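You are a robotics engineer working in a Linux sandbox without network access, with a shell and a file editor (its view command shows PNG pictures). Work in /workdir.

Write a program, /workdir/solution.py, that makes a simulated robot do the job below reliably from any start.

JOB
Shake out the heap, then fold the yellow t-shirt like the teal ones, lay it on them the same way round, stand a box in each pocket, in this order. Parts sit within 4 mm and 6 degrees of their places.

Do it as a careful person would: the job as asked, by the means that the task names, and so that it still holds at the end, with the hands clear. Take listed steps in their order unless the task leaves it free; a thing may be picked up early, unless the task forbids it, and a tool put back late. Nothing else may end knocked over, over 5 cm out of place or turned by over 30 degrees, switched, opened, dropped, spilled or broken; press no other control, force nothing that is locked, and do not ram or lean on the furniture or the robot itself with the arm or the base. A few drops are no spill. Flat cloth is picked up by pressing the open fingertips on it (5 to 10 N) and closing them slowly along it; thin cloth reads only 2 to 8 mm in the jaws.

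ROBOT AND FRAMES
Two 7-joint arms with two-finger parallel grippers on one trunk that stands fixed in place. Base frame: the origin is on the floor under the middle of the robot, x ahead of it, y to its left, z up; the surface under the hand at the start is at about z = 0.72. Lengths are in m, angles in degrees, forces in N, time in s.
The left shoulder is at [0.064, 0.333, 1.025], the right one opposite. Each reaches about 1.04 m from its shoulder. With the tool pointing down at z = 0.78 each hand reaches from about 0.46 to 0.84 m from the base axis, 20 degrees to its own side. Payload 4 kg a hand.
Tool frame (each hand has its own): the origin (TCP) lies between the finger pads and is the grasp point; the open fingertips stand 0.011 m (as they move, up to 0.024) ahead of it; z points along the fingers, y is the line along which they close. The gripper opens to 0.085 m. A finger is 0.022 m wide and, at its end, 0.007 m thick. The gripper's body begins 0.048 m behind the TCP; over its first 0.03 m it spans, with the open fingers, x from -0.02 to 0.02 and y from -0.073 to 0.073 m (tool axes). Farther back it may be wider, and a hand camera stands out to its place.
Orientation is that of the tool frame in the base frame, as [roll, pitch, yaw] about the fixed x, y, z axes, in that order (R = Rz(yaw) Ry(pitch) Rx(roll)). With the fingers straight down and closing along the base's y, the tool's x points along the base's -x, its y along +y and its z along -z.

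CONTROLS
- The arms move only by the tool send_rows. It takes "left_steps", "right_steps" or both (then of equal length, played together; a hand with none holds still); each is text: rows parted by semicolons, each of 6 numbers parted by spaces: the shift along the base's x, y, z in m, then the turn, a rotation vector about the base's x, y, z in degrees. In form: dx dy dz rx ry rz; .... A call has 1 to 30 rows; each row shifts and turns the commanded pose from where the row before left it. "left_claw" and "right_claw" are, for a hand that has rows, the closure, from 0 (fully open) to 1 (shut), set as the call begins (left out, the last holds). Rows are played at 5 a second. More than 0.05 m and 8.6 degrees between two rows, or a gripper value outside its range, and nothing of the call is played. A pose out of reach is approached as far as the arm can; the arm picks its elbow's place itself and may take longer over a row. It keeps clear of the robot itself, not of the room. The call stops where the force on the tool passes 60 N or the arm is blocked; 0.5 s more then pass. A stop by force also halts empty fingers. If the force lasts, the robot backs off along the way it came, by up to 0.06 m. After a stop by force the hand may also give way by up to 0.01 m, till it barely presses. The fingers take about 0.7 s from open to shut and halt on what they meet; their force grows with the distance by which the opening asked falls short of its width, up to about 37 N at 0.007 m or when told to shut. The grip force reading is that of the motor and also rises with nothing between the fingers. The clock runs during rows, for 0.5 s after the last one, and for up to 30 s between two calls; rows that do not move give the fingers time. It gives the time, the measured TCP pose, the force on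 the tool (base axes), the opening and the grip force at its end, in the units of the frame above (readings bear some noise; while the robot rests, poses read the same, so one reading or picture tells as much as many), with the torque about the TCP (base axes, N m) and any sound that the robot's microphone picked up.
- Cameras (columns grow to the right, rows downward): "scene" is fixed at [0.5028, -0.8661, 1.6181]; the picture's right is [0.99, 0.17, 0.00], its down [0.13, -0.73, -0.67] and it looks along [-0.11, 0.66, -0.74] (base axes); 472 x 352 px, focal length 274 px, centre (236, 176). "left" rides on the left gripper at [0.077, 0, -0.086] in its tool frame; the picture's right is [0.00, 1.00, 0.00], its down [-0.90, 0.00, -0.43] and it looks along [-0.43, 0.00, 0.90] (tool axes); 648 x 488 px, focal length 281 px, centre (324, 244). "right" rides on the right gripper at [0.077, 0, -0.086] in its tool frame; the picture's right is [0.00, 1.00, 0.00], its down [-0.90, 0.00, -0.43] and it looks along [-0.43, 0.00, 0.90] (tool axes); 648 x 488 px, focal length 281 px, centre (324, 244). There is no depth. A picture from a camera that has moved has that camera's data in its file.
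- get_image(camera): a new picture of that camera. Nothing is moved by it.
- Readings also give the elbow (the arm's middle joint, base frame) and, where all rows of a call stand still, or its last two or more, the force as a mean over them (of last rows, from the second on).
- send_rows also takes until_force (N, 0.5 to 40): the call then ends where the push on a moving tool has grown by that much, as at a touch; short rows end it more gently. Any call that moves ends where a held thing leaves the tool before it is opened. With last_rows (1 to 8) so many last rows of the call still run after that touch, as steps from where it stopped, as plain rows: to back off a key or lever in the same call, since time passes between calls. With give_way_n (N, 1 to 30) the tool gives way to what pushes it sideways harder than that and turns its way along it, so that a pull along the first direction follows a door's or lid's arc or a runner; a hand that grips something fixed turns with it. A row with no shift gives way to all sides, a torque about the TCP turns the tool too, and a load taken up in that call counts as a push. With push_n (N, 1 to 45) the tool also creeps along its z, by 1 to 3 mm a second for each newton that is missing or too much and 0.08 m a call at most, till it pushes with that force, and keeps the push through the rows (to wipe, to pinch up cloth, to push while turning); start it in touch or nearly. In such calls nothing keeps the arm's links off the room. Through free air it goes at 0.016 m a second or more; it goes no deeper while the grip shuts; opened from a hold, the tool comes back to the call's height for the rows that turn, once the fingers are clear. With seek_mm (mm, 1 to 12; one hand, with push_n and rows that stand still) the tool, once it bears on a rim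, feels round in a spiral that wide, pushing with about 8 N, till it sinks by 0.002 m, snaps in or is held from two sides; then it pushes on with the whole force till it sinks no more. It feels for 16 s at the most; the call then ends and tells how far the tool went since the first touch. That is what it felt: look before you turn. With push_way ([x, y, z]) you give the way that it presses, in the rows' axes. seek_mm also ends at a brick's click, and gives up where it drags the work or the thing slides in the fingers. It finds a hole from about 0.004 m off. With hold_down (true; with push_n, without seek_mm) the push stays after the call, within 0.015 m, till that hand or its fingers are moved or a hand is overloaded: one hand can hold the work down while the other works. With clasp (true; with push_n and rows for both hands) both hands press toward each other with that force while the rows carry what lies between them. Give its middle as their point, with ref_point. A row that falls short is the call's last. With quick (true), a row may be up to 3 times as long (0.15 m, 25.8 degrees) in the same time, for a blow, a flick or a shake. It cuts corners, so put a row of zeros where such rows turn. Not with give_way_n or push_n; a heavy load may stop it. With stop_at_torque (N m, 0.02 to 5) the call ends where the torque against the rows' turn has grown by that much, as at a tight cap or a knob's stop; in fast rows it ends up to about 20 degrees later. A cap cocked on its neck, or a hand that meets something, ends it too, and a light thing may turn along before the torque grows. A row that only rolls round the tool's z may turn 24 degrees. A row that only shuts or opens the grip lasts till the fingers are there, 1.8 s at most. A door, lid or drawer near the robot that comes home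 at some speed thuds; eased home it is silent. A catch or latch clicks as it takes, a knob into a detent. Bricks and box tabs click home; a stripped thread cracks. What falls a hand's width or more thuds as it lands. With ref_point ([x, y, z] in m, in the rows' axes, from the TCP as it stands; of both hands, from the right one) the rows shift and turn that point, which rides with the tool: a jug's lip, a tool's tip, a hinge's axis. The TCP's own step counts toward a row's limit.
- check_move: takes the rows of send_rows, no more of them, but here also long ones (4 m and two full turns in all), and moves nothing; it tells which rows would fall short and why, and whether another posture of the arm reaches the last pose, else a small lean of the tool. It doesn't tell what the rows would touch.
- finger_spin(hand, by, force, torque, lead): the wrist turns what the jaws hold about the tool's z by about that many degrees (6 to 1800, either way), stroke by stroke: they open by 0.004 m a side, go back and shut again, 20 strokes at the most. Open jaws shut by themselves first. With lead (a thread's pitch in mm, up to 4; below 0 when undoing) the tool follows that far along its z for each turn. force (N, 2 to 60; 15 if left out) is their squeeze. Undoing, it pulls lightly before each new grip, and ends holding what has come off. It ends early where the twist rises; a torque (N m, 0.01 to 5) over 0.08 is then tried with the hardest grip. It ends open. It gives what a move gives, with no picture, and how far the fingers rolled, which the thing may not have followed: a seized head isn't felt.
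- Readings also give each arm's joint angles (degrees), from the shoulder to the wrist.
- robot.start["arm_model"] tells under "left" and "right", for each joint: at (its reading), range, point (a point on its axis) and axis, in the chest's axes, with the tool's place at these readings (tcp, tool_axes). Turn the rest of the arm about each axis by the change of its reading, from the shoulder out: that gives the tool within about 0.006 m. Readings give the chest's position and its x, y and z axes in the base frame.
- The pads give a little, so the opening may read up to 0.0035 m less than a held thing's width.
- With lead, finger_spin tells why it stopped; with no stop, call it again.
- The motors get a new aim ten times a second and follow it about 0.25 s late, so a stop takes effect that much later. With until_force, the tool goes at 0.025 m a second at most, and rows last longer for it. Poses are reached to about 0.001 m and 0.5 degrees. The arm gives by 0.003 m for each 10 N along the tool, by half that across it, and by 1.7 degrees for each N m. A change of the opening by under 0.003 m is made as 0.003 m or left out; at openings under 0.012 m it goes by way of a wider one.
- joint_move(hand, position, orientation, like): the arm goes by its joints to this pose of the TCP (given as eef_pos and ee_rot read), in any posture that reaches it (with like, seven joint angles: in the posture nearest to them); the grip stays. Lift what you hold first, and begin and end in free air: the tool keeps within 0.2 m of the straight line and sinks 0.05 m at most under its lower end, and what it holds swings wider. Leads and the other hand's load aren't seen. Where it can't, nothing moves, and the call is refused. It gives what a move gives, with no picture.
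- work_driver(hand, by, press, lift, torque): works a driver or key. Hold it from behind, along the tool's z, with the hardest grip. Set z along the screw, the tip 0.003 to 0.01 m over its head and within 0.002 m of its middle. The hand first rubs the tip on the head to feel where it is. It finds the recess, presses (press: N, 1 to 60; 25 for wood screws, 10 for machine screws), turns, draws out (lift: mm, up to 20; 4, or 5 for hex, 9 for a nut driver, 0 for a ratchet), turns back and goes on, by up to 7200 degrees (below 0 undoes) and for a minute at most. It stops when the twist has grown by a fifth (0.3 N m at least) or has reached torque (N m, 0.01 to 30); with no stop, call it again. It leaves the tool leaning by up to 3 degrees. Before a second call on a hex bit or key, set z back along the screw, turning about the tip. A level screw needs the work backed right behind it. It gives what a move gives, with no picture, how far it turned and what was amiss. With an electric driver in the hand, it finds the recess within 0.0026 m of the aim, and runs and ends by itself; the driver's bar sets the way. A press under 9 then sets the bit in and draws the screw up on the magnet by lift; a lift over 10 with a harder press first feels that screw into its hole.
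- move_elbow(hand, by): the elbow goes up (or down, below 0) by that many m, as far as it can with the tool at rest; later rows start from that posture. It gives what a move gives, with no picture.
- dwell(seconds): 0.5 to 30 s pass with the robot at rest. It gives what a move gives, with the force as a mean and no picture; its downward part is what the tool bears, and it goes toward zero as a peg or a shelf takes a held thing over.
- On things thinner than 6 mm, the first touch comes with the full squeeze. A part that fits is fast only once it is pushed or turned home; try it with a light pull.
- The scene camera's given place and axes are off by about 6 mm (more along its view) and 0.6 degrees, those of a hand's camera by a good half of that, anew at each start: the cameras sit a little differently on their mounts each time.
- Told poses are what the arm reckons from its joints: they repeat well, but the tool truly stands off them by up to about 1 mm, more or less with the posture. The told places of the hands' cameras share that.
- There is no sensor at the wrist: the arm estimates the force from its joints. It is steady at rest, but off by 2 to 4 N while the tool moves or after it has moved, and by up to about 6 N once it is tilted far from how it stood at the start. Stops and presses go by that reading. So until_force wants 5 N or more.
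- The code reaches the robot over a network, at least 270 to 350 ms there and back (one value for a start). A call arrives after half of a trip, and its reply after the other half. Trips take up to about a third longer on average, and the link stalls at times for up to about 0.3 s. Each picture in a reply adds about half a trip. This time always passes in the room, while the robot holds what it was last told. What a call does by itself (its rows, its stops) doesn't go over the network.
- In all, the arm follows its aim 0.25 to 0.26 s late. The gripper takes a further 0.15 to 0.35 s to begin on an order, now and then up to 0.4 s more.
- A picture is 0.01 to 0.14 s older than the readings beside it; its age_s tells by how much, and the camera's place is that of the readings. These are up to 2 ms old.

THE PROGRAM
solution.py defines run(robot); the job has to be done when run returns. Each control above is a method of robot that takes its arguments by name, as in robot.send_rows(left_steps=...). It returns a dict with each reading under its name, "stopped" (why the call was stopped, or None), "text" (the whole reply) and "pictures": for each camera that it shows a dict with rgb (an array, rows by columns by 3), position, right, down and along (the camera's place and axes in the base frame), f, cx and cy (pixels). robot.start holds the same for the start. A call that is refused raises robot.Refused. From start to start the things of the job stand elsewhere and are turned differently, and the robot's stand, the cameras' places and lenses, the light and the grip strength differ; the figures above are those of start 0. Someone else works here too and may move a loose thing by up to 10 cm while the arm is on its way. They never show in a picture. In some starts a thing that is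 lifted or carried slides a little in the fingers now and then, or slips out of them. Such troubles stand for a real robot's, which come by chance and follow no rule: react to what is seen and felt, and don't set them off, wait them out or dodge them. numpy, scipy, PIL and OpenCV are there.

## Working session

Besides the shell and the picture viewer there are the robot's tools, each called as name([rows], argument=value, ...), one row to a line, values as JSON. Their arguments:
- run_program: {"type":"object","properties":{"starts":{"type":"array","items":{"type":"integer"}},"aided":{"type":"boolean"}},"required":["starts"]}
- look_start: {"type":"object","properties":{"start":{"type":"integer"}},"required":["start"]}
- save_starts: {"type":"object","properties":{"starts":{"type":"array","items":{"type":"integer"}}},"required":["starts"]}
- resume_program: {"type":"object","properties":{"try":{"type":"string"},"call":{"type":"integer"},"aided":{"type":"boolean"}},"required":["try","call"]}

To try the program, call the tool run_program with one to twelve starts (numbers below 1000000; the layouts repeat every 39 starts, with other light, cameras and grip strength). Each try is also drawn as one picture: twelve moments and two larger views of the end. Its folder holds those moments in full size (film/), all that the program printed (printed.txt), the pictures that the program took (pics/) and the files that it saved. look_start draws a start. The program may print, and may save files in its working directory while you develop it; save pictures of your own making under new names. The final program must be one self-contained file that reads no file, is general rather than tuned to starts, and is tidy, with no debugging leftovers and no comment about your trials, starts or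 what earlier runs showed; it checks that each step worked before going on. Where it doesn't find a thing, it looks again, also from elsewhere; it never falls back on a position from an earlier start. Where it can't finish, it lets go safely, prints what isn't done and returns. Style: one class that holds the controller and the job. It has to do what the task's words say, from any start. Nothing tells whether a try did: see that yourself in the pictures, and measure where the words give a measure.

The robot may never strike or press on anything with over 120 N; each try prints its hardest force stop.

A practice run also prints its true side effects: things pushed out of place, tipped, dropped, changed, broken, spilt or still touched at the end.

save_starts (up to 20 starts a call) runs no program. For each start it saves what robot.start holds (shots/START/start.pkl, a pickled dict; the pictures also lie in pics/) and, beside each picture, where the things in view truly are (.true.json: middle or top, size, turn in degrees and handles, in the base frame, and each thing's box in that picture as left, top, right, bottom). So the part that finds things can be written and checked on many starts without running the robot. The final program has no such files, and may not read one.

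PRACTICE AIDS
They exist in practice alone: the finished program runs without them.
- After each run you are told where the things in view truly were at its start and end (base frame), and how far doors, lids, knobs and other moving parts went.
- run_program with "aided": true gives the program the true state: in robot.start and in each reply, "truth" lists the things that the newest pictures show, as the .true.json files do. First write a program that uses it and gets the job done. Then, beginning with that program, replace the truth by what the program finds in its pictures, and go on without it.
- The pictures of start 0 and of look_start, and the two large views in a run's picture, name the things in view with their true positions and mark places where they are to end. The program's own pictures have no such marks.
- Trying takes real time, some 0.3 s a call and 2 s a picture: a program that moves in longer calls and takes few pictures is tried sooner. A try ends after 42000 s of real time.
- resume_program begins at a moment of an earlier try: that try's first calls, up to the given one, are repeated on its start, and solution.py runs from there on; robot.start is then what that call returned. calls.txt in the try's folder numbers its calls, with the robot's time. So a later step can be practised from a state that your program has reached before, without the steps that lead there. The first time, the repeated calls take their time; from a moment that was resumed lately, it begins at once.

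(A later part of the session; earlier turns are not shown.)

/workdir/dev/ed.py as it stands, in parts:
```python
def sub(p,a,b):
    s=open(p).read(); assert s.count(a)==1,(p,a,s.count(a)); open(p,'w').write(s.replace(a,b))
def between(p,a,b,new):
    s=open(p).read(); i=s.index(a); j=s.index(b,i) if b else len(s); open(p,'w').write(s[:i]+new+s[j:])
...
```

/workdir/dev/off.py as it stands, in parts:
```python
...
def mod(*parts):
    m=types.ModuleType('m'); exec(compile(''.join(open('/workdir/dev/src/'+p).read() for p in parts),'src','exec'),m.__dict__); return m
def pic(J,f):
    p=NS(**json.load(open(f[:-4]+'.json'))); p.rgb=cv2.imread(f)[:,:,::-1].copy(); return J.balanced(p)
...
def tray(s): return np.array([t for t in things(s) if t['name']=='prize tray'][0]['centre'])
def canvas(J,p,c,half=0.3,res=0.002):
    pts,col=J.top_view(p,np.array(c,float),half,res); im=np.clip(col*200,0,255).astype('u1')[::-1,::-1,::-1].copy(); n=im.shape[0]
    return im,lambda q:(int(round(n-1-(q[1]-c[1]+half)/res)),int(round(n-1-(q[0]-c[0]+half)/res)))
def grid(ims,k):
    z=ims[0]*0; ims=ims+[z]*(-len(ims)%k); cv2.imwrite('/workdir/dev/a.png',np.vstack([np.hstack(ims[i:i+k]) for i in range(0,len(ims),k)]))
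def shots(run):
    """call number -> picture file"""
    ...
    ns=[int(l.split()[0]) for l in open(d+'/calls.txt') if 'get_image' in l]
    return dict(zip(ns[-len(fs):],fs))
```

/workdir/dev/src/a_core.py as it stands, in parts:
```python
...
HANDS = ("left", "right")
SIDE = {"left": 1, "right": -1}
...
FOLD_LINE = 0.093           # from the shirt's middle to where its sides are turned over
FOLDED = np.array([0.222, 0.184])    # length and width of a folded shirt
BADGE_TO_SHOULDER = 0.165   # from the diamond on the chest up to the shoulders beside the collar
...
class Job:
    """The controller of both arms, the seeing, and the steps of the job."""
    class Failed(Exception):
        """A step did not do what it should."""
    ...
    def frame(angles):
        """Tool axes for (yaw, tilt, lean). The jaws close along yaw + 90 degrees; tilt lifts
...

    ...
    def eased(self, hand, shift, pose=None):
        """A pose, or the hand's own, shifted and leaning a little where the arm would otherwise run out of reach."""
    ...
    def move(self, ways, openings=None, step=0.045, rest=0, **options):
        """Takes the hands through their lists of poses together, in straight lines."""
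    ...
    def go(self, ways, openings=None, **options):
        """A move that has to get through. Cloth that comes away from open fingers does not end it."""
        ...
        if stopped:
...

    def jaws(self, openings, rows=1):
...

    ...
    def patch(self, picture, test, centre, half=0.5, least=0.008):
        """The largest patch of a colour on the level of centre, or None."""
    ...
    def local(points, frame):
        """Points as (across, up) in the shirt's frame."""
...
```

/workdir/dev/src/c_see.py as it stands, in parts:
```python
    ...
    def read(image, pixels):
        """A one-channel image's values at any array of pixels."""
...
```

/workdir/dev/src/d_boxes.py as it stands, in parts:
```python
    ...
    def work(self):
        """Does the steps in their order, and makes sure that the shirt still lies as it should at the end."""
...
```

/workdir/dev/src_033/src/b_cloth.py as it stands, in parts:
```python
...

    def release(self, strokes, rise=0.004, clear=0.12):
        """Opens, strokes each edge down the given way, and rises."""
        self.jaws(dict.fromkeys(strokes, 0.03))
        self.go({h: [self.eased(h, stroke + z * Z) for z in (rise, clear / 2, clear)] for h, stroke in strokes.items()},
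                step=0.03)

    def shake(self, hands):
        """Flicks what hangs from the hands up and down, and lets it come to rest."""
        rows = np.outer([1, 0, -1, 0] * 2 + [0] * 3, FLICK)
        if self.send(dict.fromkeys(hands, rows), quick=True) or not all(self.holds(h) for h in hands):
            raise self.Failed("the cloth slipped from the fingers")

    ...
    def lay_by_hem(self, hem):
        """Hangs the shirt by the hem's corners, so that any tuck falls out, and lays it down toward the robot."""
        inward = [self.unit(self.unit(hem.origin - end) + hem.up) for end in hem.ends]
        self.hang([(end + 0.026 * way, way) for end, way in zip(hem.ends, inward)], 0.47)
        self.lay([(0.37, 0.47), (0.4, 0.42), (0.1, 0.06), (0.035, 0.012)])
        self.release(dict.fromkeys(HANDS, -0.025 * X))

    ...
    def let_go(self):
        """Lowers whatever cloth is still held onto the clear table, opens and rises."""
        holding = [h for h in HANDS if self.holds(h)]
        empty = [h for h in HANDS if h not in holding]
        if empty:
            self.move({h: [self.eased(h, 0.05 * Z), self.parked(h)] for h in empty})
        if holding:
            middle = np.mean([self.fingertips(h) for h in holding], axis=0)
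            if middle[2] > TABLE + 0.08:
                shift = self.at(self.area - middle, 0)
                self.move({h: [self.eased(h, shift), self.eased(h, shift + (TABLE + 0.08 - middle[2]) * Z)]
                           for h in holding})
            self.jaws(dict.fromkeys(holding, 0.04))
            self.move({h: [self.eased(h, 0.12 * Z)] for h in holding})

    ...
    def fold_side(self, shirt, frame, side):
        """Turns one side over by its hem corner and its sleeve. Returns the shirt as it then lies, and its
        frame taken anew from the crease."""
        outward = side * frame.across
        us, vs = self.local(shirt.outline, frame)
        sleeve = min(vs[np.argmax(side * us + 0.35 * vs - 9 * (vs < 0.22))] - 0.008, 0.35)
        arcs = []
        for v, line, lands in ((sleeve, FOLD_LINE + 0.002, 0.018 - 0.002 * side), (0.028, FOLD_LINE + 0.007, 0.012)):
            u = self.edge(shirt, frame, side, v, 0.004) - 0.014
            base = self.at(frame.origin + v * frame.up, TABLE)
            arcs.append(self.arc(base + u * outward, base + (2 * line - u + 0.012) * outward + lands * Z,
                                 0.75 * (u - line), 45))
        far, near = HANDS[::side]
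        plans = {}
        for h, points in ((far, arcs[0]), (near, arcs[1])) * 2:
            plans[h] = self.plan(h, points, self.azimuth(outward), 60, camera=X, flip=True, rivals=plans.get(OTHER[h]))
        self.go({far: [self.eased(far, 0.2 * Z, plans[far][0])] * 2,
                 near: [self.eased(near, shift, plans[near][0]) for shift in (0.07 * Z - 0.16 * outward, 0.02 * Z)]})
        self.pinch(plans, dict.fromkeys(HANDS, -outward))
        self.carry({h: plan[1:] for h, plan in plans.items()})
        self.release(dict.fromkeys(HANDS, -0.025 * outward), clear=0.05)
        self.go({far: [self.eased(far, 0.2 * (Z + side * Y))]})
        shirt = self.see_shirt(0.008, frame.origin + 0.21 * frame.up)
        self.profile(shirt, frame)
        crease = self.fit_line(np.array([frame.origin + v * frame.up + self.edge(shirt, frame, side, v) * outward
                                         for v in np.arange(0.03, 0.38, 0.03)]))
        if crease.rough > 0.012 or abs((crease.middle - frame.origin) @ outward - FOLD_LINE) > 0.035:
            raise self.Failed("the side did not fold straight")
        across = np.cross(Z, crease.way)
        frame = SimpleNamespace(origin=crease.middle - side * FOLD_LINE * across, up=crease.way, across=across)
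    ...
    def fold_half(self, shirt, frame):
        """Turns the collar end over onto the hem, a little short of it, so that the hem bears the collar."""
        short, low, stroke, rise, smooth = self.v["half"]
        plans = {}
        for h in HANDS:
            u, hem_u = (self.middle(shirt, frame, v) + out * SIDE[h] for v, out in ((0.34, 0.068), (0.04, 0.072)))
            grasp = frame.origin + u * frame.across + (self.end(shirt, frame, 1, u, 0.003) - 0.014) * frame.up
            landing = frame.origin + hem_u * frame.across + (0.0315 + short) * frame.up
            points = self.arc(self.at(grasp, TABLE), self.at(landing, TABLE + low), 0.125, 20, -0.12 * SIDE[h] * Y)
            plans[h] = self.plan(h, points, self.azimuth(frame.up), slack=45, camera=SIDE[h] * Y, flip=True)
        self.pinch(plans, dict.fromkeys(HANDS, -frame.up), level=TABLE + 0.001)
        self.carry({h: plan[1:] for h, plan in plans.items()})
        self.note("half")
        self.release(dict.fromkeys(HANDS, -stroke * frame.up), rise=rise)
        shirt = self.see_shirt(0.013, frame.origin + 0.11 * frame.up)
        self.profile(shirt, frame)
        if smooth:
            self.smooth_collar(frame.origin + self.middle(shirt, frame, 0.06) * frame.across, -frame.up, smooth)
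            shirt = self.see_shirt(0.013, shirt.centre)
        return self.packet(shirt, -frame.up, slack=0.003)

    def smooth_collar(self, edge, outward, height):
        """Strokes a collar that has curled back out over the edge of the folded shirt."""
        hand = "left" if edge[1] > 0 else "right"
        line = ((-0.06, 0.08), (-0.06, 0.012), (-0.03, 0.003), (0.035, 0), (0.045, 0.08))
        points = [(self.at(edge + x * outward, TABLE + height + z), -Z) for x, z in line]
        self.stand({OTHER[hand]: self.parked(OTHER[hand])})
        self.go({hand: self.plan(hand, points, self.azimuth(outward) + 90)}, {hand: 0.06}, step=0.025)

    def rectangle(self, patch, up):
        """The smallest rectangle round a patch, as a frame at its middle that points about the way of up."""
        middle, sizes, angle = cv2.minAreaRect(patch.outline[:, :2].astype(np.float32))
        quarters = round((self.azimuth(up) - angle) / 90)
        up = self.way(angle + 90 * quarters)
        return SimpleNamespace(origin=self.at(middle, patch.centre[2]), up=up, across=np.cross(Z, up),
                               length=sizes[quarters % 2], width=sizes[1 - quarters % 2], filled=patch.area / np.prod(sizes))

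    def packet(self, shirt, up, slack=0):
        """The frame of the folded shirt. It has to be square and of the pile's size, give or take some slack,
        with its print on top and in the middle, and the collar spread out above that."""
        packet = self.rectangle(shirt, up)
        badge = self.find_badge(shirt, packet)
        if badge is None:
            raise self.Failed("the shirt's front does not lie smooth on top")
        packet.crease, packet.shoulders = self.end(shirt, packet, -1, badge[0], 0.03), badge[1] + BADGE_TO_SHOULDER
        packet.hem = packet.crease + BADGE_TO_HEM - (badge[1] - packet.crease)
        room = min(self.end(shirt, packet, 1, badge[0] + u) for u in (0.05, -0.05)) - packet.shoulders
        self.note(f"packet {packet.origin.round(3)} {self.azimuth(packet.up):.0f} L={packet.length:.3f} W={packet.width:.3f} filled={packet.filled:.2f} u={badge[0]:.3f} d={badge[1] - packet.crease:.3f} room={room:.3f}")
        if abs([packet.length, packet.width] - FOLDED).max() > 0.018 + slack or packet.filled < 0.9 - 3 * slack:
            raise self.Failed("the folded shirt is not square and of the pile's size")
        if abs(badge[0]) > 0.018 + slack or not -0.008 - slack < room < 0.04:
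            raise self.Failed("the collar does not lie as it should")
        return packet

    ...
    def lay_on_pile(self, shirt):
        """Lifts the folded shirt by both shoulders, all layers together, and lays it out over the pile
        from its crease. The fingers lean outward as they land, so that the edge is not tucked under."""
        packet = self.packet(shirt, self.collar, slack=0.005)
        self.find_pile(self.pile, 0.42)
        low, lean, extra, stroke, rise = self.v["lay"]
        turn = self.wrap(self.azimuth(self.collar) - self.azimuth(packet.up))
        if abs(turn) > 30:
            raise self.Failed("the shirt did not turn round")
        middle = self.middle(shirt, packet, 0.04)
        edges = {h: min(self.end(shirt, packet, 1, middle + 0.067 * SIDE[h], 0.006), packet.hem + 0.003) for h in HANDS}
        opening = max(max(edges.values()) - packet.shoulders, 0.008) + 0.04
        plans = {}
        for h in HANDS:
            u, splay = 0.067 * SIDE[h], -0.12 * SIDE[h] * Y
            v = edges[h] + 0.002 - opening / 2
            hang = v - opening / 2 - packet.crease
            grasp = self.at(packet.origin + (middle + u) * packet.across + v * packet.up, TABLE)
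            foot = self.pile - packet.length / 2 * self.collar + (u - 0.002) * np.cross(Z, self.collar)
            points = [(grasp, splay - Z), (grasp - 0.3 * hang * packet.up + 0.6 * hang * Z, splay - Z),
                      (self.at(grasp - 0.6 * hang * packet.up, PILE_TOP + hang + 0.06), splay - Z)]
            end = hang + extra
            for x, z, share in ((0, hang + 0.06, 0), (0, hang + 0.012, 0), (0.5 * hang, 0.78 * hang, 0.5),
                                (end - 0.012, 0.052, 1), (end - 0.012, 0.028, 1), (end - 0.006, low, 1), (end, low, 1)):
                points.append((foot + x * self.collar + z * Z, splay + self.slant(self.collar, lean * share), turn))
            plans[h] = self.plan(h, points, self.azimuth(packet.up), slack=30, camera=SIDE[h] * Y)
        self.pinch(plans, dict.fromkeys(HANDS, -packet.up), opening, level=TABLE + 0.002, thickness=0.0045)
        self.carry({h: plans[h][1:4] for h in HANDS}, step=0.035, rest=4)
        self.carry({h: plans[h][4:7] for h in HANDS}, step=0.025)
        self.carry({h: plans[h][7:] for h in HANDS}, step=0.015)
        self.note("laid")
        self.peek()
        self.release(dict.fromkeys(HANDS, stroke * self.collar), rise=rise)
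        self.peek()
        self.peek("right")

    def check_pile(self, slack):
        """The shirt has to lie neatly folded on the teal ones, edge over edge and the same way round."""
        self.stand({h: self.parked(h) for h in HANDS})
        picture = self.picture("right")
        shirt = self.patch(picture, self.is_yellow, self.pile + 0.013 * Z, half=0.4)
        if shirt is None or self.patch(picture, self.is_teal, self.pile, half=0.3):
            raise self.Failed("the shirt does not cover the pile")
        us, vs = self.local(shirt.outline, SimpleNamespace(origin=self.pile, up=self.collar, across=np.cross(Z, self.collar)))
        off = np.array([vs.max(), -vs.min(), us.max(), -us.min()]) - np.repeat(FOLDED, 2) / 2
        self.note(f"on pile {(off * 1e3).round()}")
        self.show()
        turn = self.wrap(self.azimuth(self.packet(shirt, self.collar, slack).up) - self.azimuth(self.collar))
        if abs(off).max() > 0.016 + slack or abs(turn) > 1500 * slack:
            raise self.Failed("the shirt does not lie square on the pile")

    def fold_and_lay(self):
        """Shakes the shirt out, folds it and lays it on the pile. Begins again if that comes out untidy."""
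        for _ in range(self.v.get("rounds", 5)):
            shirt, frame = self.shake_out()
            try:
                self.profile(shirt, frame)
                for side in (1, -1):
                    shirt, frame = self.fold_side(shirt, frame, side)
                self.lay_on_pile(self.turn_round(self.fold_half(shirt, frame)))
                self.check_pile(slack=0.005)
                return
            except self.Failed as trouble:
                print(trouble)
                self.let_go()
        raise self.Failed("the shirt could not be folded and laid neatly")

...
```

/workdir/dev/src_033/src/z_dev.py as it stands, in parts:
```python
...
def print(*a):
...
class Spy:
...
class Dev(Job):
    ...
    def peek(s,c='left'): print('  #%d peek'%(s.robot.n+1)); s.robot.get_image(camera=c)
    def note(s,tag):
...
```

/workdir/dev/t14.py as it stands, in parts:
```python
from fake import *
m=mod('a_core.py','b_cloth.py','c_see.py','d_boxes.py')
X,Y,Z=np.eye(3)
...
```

```bash
cd /workdir; for s in 5 7 9 16 26 31 21 27 11 13; do echo "== $s"; grep -B1 -A4 "on pile" runs/033_start$s/log.txt | grep "pic right\|on pile\|packet" | sed 's/| [lr] \[.*//' | cut -c1-260 | head -3;  grep "packet" runs/033_start$s/log.txt | head -1 | sed 's/| [lr] \[.*//'; done; cat dev/fv.py
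```

```text
== 5
  #111 pic right open 0.27 top 0.799 mid [0.607, -0.279, 0.778] size [0.177 0.207] neck [0.704, -0.277, 0.771] [[0.721, -0.368, 0.775], [0.712, -0.191, 0.775], [0.505, -0.201, 0.773], [0.52, -0.378, 0.785]]
#111 t=309 on pile [-0. -4.  2.  8.]
#114 t=322 packet [ 0.617 -0.28   0.779] 4 L=0.211 W=0.192 filled=0.93 u=-0.006 d=0.037 room=0.002
#89 t=257 packet [0.483 0.147 0.733] -180 L=0.211 W=0.186 filled=0.96 u=-0.006 d=0.029 room=0.008
== 7
  #114 pic right open 0.25 top 0.799 mid [0.512, -0.375, 0.779] size [0.163 0.197] neck [0.606, -0.375, 0.782] [[0.615, -0.454, 0.769], [0.61, -0.291, 0.784], [0.413, -0.288, 0.782], [0.421, -0.47, 0.78]]
#114 t=322 on pile [-8. -8.  5.  1.]
#117 t=335 packet [ 0.518 -0.378  0.779] 1 L=0.205 W=0.188 filled=0.96 u=-0.002 d=0.039 room=-0.002
#93 t=267 packet [0.328 0.089 0.733] 176 L=0.215 W=0.189 filled=0.94 u=0.000 d=0.045 room=-0.005
== 9
  #112 pic right open 0.27 top 0.808 mid [0.509, -0.277, 0.779] size [0.179 0.186] neck [0.602, -0.302, 0.781] [[0.618, -0.369, 0.775], [0.611, -0.19, 0.777], [0.425, -0.192, 0.785], [0.424, -0.365, 0.793]]
#112 t=310 on pile [-0. -7. 10.  5.]
#115 t=323 packet [ 0.519 -0.274  0.779] -1 L=0.216 W=0.195 filled=0.91 u=-0.012 d=0.030 room=0.017
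#91 t=256 packet [0.405 0.146 0.733] 179 L=0.219 W=0.194 filled=0.92 u=-0.013 d=0.024 room=0.023
== 16
  #114 pic right open 0.26 top 0.807 mid [0.615, -0.332, 0.779] size [0.185 0.196] neck [0.713, -0.349, 0.773] [[0.715, -0.423, 0.773], [0.719, -0.238, 0.768], [0.523, -0.241, 0.779], [0.522, -0.419, 0.783]]
#114 t=317 on pile [  8. -15.  -1.   2.]
#117 t=330 packet [ 0.627 -0.33   0.779] -0 L=0.216 W=0.182 filled=0.93 u=-0.006 d=0.047 room=-0.004
#93 t=267 packet [0.425 0.112 0.733] 169 L=0.208 W=0.191 filled=0.95 u=-0.012 d=0.038 room=0.001
== 26
  #110 pic right open 0.26 top 0.813 mid [0.568, -0.384, 0.779] size [0.169 0.193] neck [0.661, -0.372, 0.787] [[0.679, -0.455, 0.768], [0.662, -0.287, 0.774], [0.47, -0.304, 0.774], [0.493, -0.491, 0.775]]
#110 t=296 on pile [ 15. -10.  -5.  16.]
#113 t=310 packet [ 0.579 -0.385  0.779] 9 L=0.213 W=0.190 filled=0.91 u=-0.010 d=0.038 room=-0.001
#89 t=243 packet [0.429 0.049 0.733] -175 L=0.208 W=0.188 filled=0.96 u=-0.008 d=0.030 room=0.008
== 31
  #116 pic right open 0.28 top 0.8 mid [0.45, -0.386, 0.778] size [0.181 0.206] neck [0.542, -0.379, 0.779] [[0.571, -0.46, 0.771], [0.554, -0.28, 0.762], [0.35, -0.31, 0.784], [0.37, -0.487, 0.785]]
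#116 t=323 on pile [-9.  8.  4. 17.]
#119 t=335 packet [ 0.459 -0.381  0.779] 6 L=0.217 W=0.195 filled=0.94 u=-0.011 d=0.030 room=0.017
#94 t=269 packet [0.365 0.064 0.733] 173 L=0.213 W=0.192 filled=0.96 u=-0.011 d=0.025 room=0.021
== 21
  #115 pic right open 0.25 top 0.806 mid [0.525, -0.588, 0.779] size [0.157 0.198] neck [0.621, -0.598, 0.785] [[0.639, -0.657, 0.76], [0.624, -0.501, 0.768], [0.426, -0.51, 0.777], [0.451, -0.687, 0.775]]
#115 t=317 on pile [ 22. -25.  -8.  12.]
#118 t=328 packet [ 0.536 -0.585  0.779] 6 L=0.213 W=0.182 filled=0.91 u=-0.009 d=0.036 room=0.007
#89 t=253 packet [ 0.404 -0.146  0.733] -178 L=0.210 W=0.181 filled=0.96 u=-0.006 d=0.025 room=0.017
== 27
  #115 pic right open 0.27 top 0.798 mid [0.557, -0.285, 0.779] size [0.178 0.21 ] neck [0.659, -0.283, 0.781] [[0.663, -0.366, 0.764], [0.67, -0.188, 0.768], [0.46, -0.197, 0.777], [0.466, -0.375, 0.785]]
#115 t=325 on pile [ 1. -7. -2.  7.]
#118 t=338 packet [ 0.568 -0.285  0.779] 3 L=0.215 W=0.186 filled=0.93 u=-0.002 d=0.037 room=0.008
#93 t=274 packet [0.418 0.133 0.733] -180 L=0.218 W=0.180 filled=0.94 u=-0.003 d=0.034 room=0.002
== 11
  #110 pic right open 0.29 top 0.806 mid [0.654, -0.224, 0.778] size [0.202 0.186] neck [0.751, -0.247, 0.774] [[0.768, -0.146, 0.764], [0.567, -0.13, 0.782], [0.553, -0.315, 0.778], [0.761, -0.317, 0.776]]
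#110 t=318 on pile [-10.  -0.  16.  10.]
#113 t=332 packet [ 0.66  -0.224  0.779] -2 L=0.209 W=0.209 filled=0.94 u=-0.012 d=0.037 room=0.007
#89 t=265 packet [0.513 0.158 0.733] -180 L=0.211 W=0.198 filled=0.95 u=-0.011 d=0.029 room=0.014
== 13
  #113 pic right open 0.27 top 0.806 mid [0.516, -0.233, 0.779] size [0.184 0.154] neck [0.61, -0.237, 0.779] [[0.621, -0.325, 0.767], [0.597, -0.143, 0.776], [0.444, -0.127, 0.746], [0.433, -0.327, 0.788]]
#113 t=331 on pile [ 13. -14.  10.   8.]
#116 t=344 packet [ 0.53  -0.226  0.779] 4 L=0.212 W=0.203 filled=0.87 u=-0.011 d=0.045 room=-0.017
#91 t=263 packet [0.439 0.134 0.733] -173 L=0.203 W=0.200 filled=0.93 u=-0.019 d=0.033 room=0.005
from off import *
import re
# fv.py run starts [which round: 0 first, -1 last] : flat, side1, side2, packet, spun, on pile (top), side view
J=mod('a_core.py').Job(NS(start={})); ims=[]; n=int(sys.argv[4]) if len(sys.argv)>4 else 260; which=int(sys.argv[3]) if len(sys.argv)>3 else 0
for s in sys.argv[2].split(','):
    run=f'{sys.argv[1]}_start{s}'; S=shots(run); t=tray(int(s)); L=open(f'../runs/{run}/log.txt').read().split('\n'); r=[]
    near=lambda k,c='':S[min((q for q in S if c in S[q]),key=lambda q:abs(q-k))]
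    st=[i for i,l in enumerate(L) if 'flat lack' in l and ' u+ ' in L[i+1]] or [0]; i0=st[which]; L=L[i0:min([i for i,l in enumerate(L) if i>i0 and ' state ' in l]+[len(L)])]
    ks=sorted({int(l.split()[0][1:]) for l in L if ' u+ ' in l or ' packet ' in l})[:5]
    for k in ks:
        p=pic(J,near(k,'left')); sh=J.patch(p,J.is_yellow,np.array([t[0]+0.05,t[1]+0.45,0.722]),0.7); h=.26 if sh.area>.055 else .16
        r.append(cv2.resize(canvas(J,p,sh.centre,h,h/n)[0],(n,n),interpolation=cv2.INTER_AREA))
    r+=[np.zeros((n,n,3),'u1')]*(5-len(r))
    for k in [int(l.split()[0][1:]) for l in L if 'on pile' in l][:1]:
        r.append(cv2.resize(canvas(J,pic(J,near(k,'right')),[t[0]+.057,t[1],.78],.16,.001)[0],(n,n),interpolation=cv2.INTER_AREA))
        p=pic(J,near(k+2,'left')); c=J.project(p,np.array([t[0]+.057,t[1],.78])); r.append(cv2.resize(cv2.getRectSubPix(p.rgb[:,:,::-1].copy(),(250,250),(float(c[0]),float(c[1]))),(n,n),interpolation=cv2.INTER_AREA))
    r[0]=r[0].copy(); cv2.putText(r[0],s,(2,12),0,.45,(0,0,200),1); ims+=r+[r[0]*0]*(7-len(r))
grid(ims,7)
```

```bash
cd /workdir/dev; cat > t15.py <<'E'
from off import *
m=mod('a_core.py','b_cloth.py'); J=m.Job(NS(start={})); J.note=lambda *a:0; X,Y,Z=np.eye(3); ims=[]
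for run in sys.argv[1].split(','):
  for f in sorted(glob.glob(f'../runs/{run}_start*/log.txt')):
    r=f.split('/')[-2]; s=int(r.split('start')[1]); S=shots(r); t=tray(s); L=open(f).read().split('\n')
    for k in [int(l.split()[0][1:]) for l in L if 'on pile' in l]:
        p=pic(J,S[min((q for q in S if 'right' in S[q]),key=lambda q:abs(q-k))]); c=np.array([t[0]+.057,t[1],.779]); sh=J.patch(p,J.is_yellow,c,.4); pk=J.rectangle(sh,X)
        us,vs=J.local(sh.points,pk); out=[]
        for a,b in ((vs,us),(-vs,us),(us,vs),(-us,vs)):
            reach=[a[abs(b-x)<.004].max() for x in np.linspace(-.38,.38,11)*np.ptp(b)]; out.append(a.max()-np.median(reach))
        print(r,np.round(np.array(out)*1e3),'%.2f'%pk.filled)
        im=cv2.resize(canvas(J,p,c,.15,.001)[0],(300,300)); cv2.putText(im,str(s),(2,14),0,.5,(0,0,200),1); ims.append(im)
grid(ims,5)
E
python3 t15.py 033
```

```text
033_start11 [3. 2. 3. 3.] 0.94
033_start11 [2. 1. 1. 3.] 0.94
033_start13 [19.  1.  5.  5.] 0.87
033_start16 [14.  2.  0.  0.] 0.93
033_start16 [14.  2.  0.  0.] 0.93
033_start21 [9. 1. 2. 2.] 0.91
033_start21 [11.  2.  2.  3.] 0.91
033_start26 [13.  1.  2.  3.] 0.91
033_start26 [13.  1.  3.  3.] 0.91
033_start27 [11.  2.  1.  2.] 0.93
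033_start27 [9. 3. 1. 3.] 0.93
033_start31 [2. 3. 4. 2.] 0.94
033_start5 [10.  1.  3.  4.] 0.93
033_start5 [9. 1. 3. 4.] 0.93
033_start7 [5. 2. 2. 2.] 0.96
033_start7 [6. 2. 0. 2.] 0.96
033_start9 [9. 2. 6. 2.] 0.92
033_start9 [9. 4. 6. 3.] 0.91
```

View /workdir/dev/a.png

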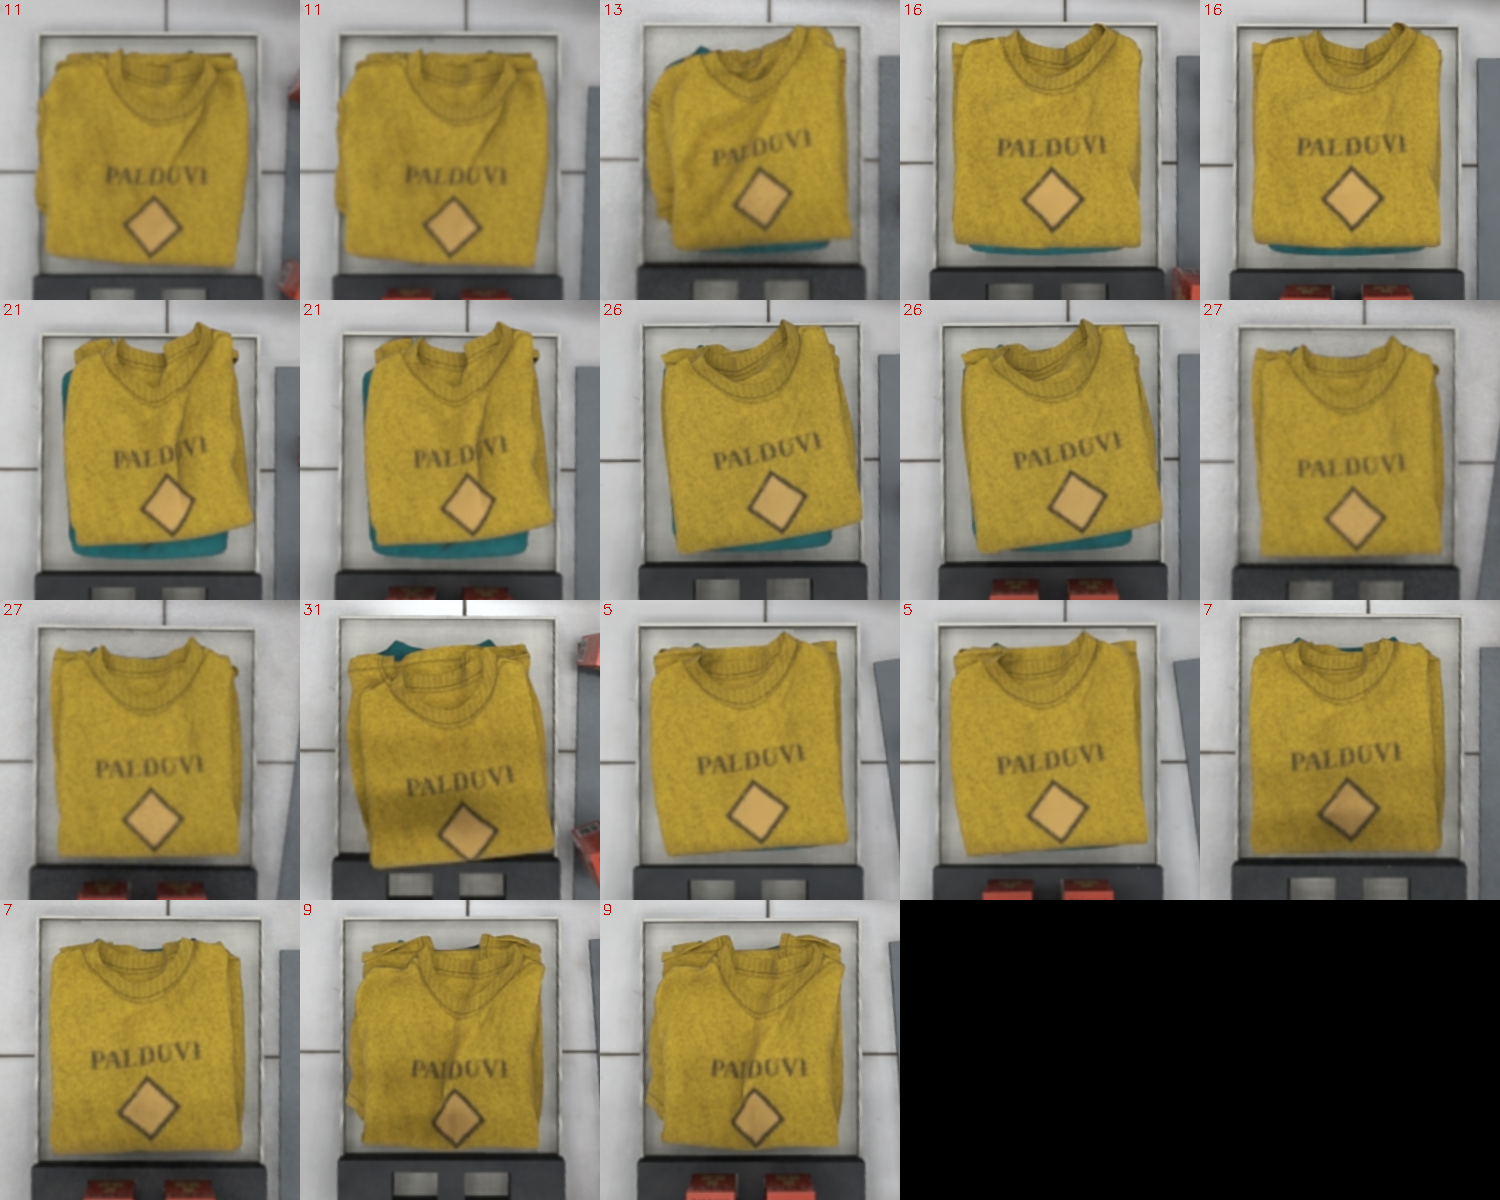

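```bash
cd /workdir/dev; rm -rf src_034; cp -r src src_034; cat > e3.py <<'E'
from ed import *
between(B,"    def release(self, strokes","    def shake(self",'''    def release(self, strokes, rise=0.004, draw=2):
        """Opens, strokes each edge down the given way, draws the fingers on out of its layers, and rises."""
        self.jaws(dict.fromkeys(strokes, 0.03))
        self.go({h: [self.eased(h, share * stroke + z * Z) for share, z in ((1, rise), (draw, 0.04), (draw, 0.11))]
                 for h, stroke in strokes.items()}, step=0.03)

''')
sub(B,'''        """Hangs the shirt by the hem's corners, so that any tuck falls out, and lays it down toward the robot."""''','''        """Hangs the shirt by the hem's corners, so that any tuck falls out, and lays it down toward the robot.
        The hands near each other as they let go, since a taut hem stays on fingers that have got inside it."""''')
sub(B,"self.release(dict.fromkeys(HANDS, -0.025 * X))","self.release({h: -0.022 * X - 0.014 * SIDE[h] * Y for h in HANDS}, draw=1.7)")
sub(B,"self.move({h: [self.eased(h, 0.12 * Z)] for h in holding})","self.move({h: [self.eased(h, z * Z - 0.012 * SIDE[h] * Y) for z in (0.02, 0.12)] for h in holding})")
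sub(B,"""        for v, line, lands in ((sleeve, FOLD_LINE + 0.002, 0.018 - 0.002 * side), (0.028, FOLD_LINE + 0.007, 0.012)):
""","""        for v, beyond, lands in ((sleeve, 0.004, 0.018 - 0.002 * side), (0.028, 0.009, 0.012)):
            line = FOLD_LINE + beyond + 0.003 * side
""")
sub(B,"""-0.025 * outward), clear=0.05)
        self.go({far: [self.eased(far, 0.2 * (Z + side * Y))]})""","""-0.03 * outward))
        self.go({far: [self.eased(far, 0.14 * Z + 0.22 * side * Y)]})""")
sub(B,'''        short, low, stroke, rise, smooth = self.v["half"]\n''','')
sub(B,"(0.0315 + short) * frame.up","0.045 * frame.up")
sub(B,"TABLE + low), 0.125","TABLE + 0.018), 0.125")
sub(B,"-stroke * frame.up), rise=rise)","-0.045 * frame.up), rise=0.003, draw=1)")
between(B,"        if smooth:\n","        return self.packet(shirt, -frame.up","")
between(B,"    def smooth_collar","    def rectangle","")
sub(B,'''        low, lean, extra, stroke, rise = self.v["lay"]\n''','')
sub(B,"end = hang + extra","end = hang + 0.006")
sub(B,"(end - 0.006, low, 1), (end, low, 1)","(end - 0.006, 0.013, 1), (end, 0.013, 1)")
sub(B,"self.collar, lean * share)","self.collar, 18 * share)")
sub(B,"""        self.peek()
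        self.release(dict.fromkeys(HANDS, stroke * self.collar), rise=rise)
        self.peek()
        self.peek("right")
""","""        self.release(dict.fromkeys(HANDS, 0.045 * self.collar), rise=0.012, draw=1)
""")
sub(B,'''    def packet(self, shirt, up, slack=0):''','''    def sticking_out(self, patch, frame):
        """How far the patch reaches beyond the run of any of its four sides."""
        us, vs = self.local(patch.points, frame)
        return max(out.max() - np.median([out[abs(along - x) < 0.004].max(initial=0) for x in np.linspace(-0.07, 0.07, 11)])
                   for out, along in ((vs, us), (-vs, us), (us, vs), (-us, vs)))

    def packet(self, shirt, up, slack):''')
sub(B,'''room={room:.3f}")
        if abs([packet.length, packet.width] - FOLDED).max() > 0.018 + slack or packet.filled < 0.9 - 3 * slack:
            raise self.Failed("the folded shirt is not square and of the pile's size")
        if abs(badge[0]) > 0.018 + slack or not -0.008 - slack < room < 0.04:''','''room={room:.3f} out={self.sticking_out(shirt, packet):.3f}")
        if abs([packet.length, packet.width] - FOLDED).max() > 0.018 + slack:
            raise self.Failed("the folded shirt is not of the pile's size")
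        if packet.filled < 0.9 - 3 * slack or self.sticking_out(shirt, packet) > 0.015 + slack:
            raise self.Failed("the folded shirt is not square")
        if abs(badge[0]) > 0.018 + slack or not -0.01 - slack < room < 0.04:''')
sub(B,"if abs(off).max() > 0.016 + slack or abs(turn) > 1500 * slack:","if abs(off).max() > 0.018 + slack or off[2:].sum() > 0.023 + slack or abs(turn) > 6 + 300 * slack:")
sub(B,"self.check_pile(slack=0.005)","self.check_pile(slack=0.001)")
sub(A,"FOLDED = np.array([0.222, 0.184])","FOLDED = np.array([0.222, 0.183])")
E
python3 e3.py; cat src/x6.py | head -40; cat t10.py
```

```text
def shape(J,poly,o,up):
    ac=np.cross(Z,up); P=np.array([o+u*ac+v*up for u,v in poly]); out=J.resampled(np.vstack([np.linspace(a,b,60) for a,b in zip(P,np.roll(P,-1,0))]),0.002)
    return SimpleNamespace(outline=out,points=out,centre=out.mean(0),area=abs(cv2.contourArea(np.float32(poly)))),SimpleNamespace(origin=o,up=up,across=ac,ends=[o+0.16*ac,o-0.16*ac])
def run(robot):
    J=Dev(Spy(robot)); J.robot.cloth=False; print('real',time.time())
    J.v=dict(half=(.013,.018,.045,.003,.012),lay=(.015,30,.005,.05,.02)); J.find_badge=lambda *a:[0,-.075]
    J.survey(); J.calibrate_cameras(); J.see_shirt(); J.note('views')
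    J.holds=lambda h:J.gap(h)<.02; J.print_share=lambda *a:1; J.profile=lambda *a:0; J.stretch=lambda:0; J.find_pile=lambda *a:0
    T=[(-.158,0),(.158,0),(.158,.26),(.18,.26),(.2,.33),(.131,.386),(.051,.426),(0,.415),(-.051,.426),(-.131,.386),(-.2,.33),(-.18,.26),(-.158,.26)]
    o=np.array([J.near+.02,J.area[1],.72]); S=lambda poly,o=o:shape(J,poly,o,X)
    flat,f=S(T); one,_=S([(min(u,.093),v) for u,v in T]); two,_=S([(np.clip(u,-.085,.093),v) for u,v in T])
    box=[(-.095,0),(.095,0),(.095,.215),(-.095,.215)]
    look=lambda:J.stand({'left':J.view_pose('left',J.area,.58),'right':J.parked('right')})
    Q=[]; J.see_shirt=lambda *a:(look(),Q[0])[1]
    tip=lambda p,a:SimpleNamespace(place=np.array(p),inward=J.way(a))
    def step(tag,fn,*q):
        Q[:]=q; print('--',tag)
        try: fn()
        except J.Failed as e: print('FAILED',tag,e); J.let_go()
        look()
    look()
    step('hem',lambda:J.lay_by_hem(f))
    step('side1',lambda:J.fold_side(flat,f,1),one); step('side-1',lambda:J.fold_side(one,f,-1),two)
    step('half',lambda:J.fold_half(two,f),S(box)[0])
    step('spin',lambda:J.turn_round(J.rectangle(S(box)[0],-X)),0)
    step('lay',lambda:J.lay_on_pile(S(box,np.array([J.near+.02,np.clip(0,J.pile[1]+.33,J.area[1]),.72]))[0]))
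    J.stand({'left':J.parked('left')})
    step('drag pile',lambda:J.hang_and_drag(tip(J.pile+[-.11,.09,0],-45)))
    step('drag sleeve',lambda:J.hang_and_drag(tip(o+[.33,-.2,0],100)))
    step('drag near',lambda:J.hang_and_drag(tip(o+[0,-.1,0],20)))
    step('diag',lambda:J.lay_by_ends(S([(-.12,-.0),(.25,.2),(-.25,.25)])[0],-X))
    o2=o+.035*X; T[4]=(.24,.32); T[-3]=(-.24,.32); flat,f=S(T,o2); one=S([(min(u,.093),v) for u,v in T],o2)[0]; two=S([(np.clip(u,-.085,.093),v) for u,v in T],o2)[0]
    step('far side1',lambda:J.fold_side(flat,f,1),one); step('far side-1',lambda:J.fold_side(one,f,-1),two)
    step('far half',lambda:J.fold_half(two,f),S(box,o2)[0])
    J.note('end'); print('real',time.time())
# offline air run with arm-arm clearance and shoulder angle per call
from fake import *
import builtins
xf=sys.argv[2] if len(sys.argv)>2 else 'x6.py'; lim=float(sys.argv[3]) if len(sys.argv)>3 else .16
src=''.join(open('/workdir/dev/src/'+p).read() for p in ('a_core.py','b_cloth.py','c_see.py','d_boxes.py','z_dev.py',xf)).replace("_LOG=open('log.txt','w')","_LOG=open('/tmp/log.txt','w')")
def chain(m,h,p,R):
    S=m.SHOULDER[h]; W=p-m.WRIST*R[:,2]; a=W-S; d=np.linalg.norm(a); o=a/d; up=m.Z-o*o[2]; up/=np.linalg.norm(up); d=min(d,.735)
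    f=(m.UPPER_ARM**2-m.FOREARM**2+d*d)/2/d; E=S+o*f+up*np.sqrt(max(m.UPPER_ARM**2-f*f,0))
    hz=o*[1,1,0]; hz/=np.linalg.norm(hz)
    return np.vstack([np.linspace(S,E,12),np.linspace(E,W,12),np.linspace(W,p-.06*R[:,2],12)]),np.degrees(np.arctan2((E-S)@hz,(E-S)[2]))
class F2(Fake):
    def send_rows(s,**a):
        T={}
        for h in('left','right'):
            R=Rot.from_euler('xyz',s.o[h+'_ee_rot'],degrees=True); p=np.array(s.o[h+'_eef_pos']); T[h]=[]
            n=len((a.get('left_steps') or a['right_steps']).split(';'))
            rows=np.array([[float(v) for v in r.split()] for r in a[h+'_steps'].split(';')]) if h+'_steps' in a else np.zeros((n,6))
            if 'until_force' in a: rows=rows[:2]
            for r in rows: p=p+r[:3]; R=Rot.from_rotvec(r[3:],degrees=True)*R; T[h].append(chain(s.m,h,p,R.as_matrix()))
        D=[np.linalg.norm(l[0][:,None]-r[0][None],axis=-1) for l,r in zip(T['left'],T['right'])]; k=int(np.argmin([d.min() for d in D])); i,j=np.unravel_index(D[k].argmin(),D[k].shape)
        import inspect; fn=[f.function for f in inspect.stack() if f.filename=='src' and f.function not in('send','move','go','f','<lambda>','step','run','<dictcomp>')]
        j2={h:min(t[1] for t in T[h]) for h in T if h+'_steps' in a}
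        if D[k].min()<lim: s.cl.append('%s %s row %d/%d clear %.3f L%s R%s'%(s.tag,'/'.join(fn[::-1]),k+1,len(D),D[k].min(),'ufh'[i//12],'ufh'[j//12]))
        for h in j2:
            if j2[h]<8: s.j2.append((s.tag,fn[0] if fn else '',h[0],int(j2[h])))
        return Fake.send_rows(s,**a)
for s in map(int,sys.argv[1].split(',')):
    m=types.ModuleType('m'); exec(compile(src,'src','exec'),m.__dict__); r=F2(s); r.m=m; r.cl=[]; r.j2=[]; r.J=m.Job(r); t=tray(s)
    def fp(J,*a): J.collar=m.X; J.pile=np.array([t[0]+.052,t[1],m.PILE_TOP])
    m.Job.find_pile=fp; m.Job.find_block=lambda J,p,near,yaw:np.r_[t[0]-.163,t[1],.746,-90]; m.Job.fit_edges=lambda J,p,s,m,sp,r:(sp*0,1); m.Job.picture=lambda J,c:0; m.Job.see_shirt=lambda J:0; m.Dev.note=lambda *a:0; m.Job.stand=lambda J,ps:J.move({h:[p] for h,p in ps.items()},dict.fromkeys(ps,.085))
    def pr(*a):
        if a[0]=='--': r.tag=a[1]
        elif a[0]!='real': print(*a)
    m.print=pr; m.run(r); d={}
    for b in r.bad: d.setdefault(b[:2],[]).append(b[2:])
    print(s,t[:2],*[(k,len(v),v[len(v)//2]) for k,v in d.items()],*r.cl,sep='\n   '); print('   j2',len(r.j2),sorted(r.j2,key=lambda q:q[-1])[:4])
```

```bash
cd /workdir/dev; time python3 t10.py 0,2,21,11,6,24,32 x6.py .135 2>&1 | cut -c1-150 | head -70
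```

```text
0
   [ 0.46 -0.33]
   j2 22 [('hem', 'carry', 'l', -23), ('hem', 'shake', 'l', -23), ('hem', 'carry', 'l', -18), ('diag', 'shake', 'l', -18)]
2
   [ 0.46 -0.08]
   side1 fold_side/carry row 2/28 clear 0.134 Lu Rf
   j2 21 [('hem', 'carry', 'l', -18), ('hem', 'shake', 'l', -18), ('hem', 'carry', 'l', -14), ('diag', 'carry', 'l', -8)]
21
   [ 0.46 -0.58]
   j2 25 [('hem', 'carry', 'r', -24), ('hem', 'shake', 'r', -24), ('hem', 'carry', 'r', -19), ('diag', 'shake', 'r', -18)]
11
   [ 0.61 -0.23]
   far side1 fold_side/carry row 2/19 clear 0.130 Lu Rf
   far side-1 fold_side/release row 7/7 clear 0.132 Lh Rh
   j2 10 [('hem', 'shake', 'l', -7), ('hem', 'carry', 'l', -5), ('hem', 'carry', 'l', -2), ('diag', 'carry', 'l', -2)]
6
   [ 0.41 -0.38]
   j2 30 [('hem', 'carry', 'l', -26), ('hem', 'shake', 'l', -26), ('diag', 'shake', 'l', -25), ('diag', 'carry', 'l', -23)]
24
   [ 0.56 -0.38]
   j2 16 [('hem', 'carry', 'l', -10), ('hem', 'shake', 'l', -10), ('diag', 'carry', 'l', -7), ('hem', 'carry', 'l', -6)]
32
   [ 0.56 -0.18]
   side1 fold_side/carry row 2/18 clear 0.133 Lu Rf
   j2 9 [('hem', 'shake', 'l', -15), ('hem', 'carry', 'l', -14), ('hem', 'carry', 'l', -10), ('diag', 'carry', 'l', -7)]
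real	2m56.503s
user	2m55.244s
sys	0m0.916s
```

```bash
cd /workdir/dev; cat > src/x11.py <<'E'
def run(robot):
    j=Dev(Spy(robot)); j.v=dict(turns=9,rounds=2); print('real',time.time()); first=[1]
    def check(slack):
        Job.check_pile(j,slack); print('real',time.time())
        if first and first.pop() and (j.pile[1]<-.5 or j.pile[1]>-.1 or j.pile[0]>.65 or j.pile[0]<.48): raise j.Failed('FORCED redo')
    j.check_pile=check; j.work(); j.note('end'); print('real',time.time())
E
./mk.sh a_core.py b_cloth.py c_see.py d_boxes.py z_dev.py x11.py; rm -rf src_038; cp -r src src_038
```

```text
(no output)
```

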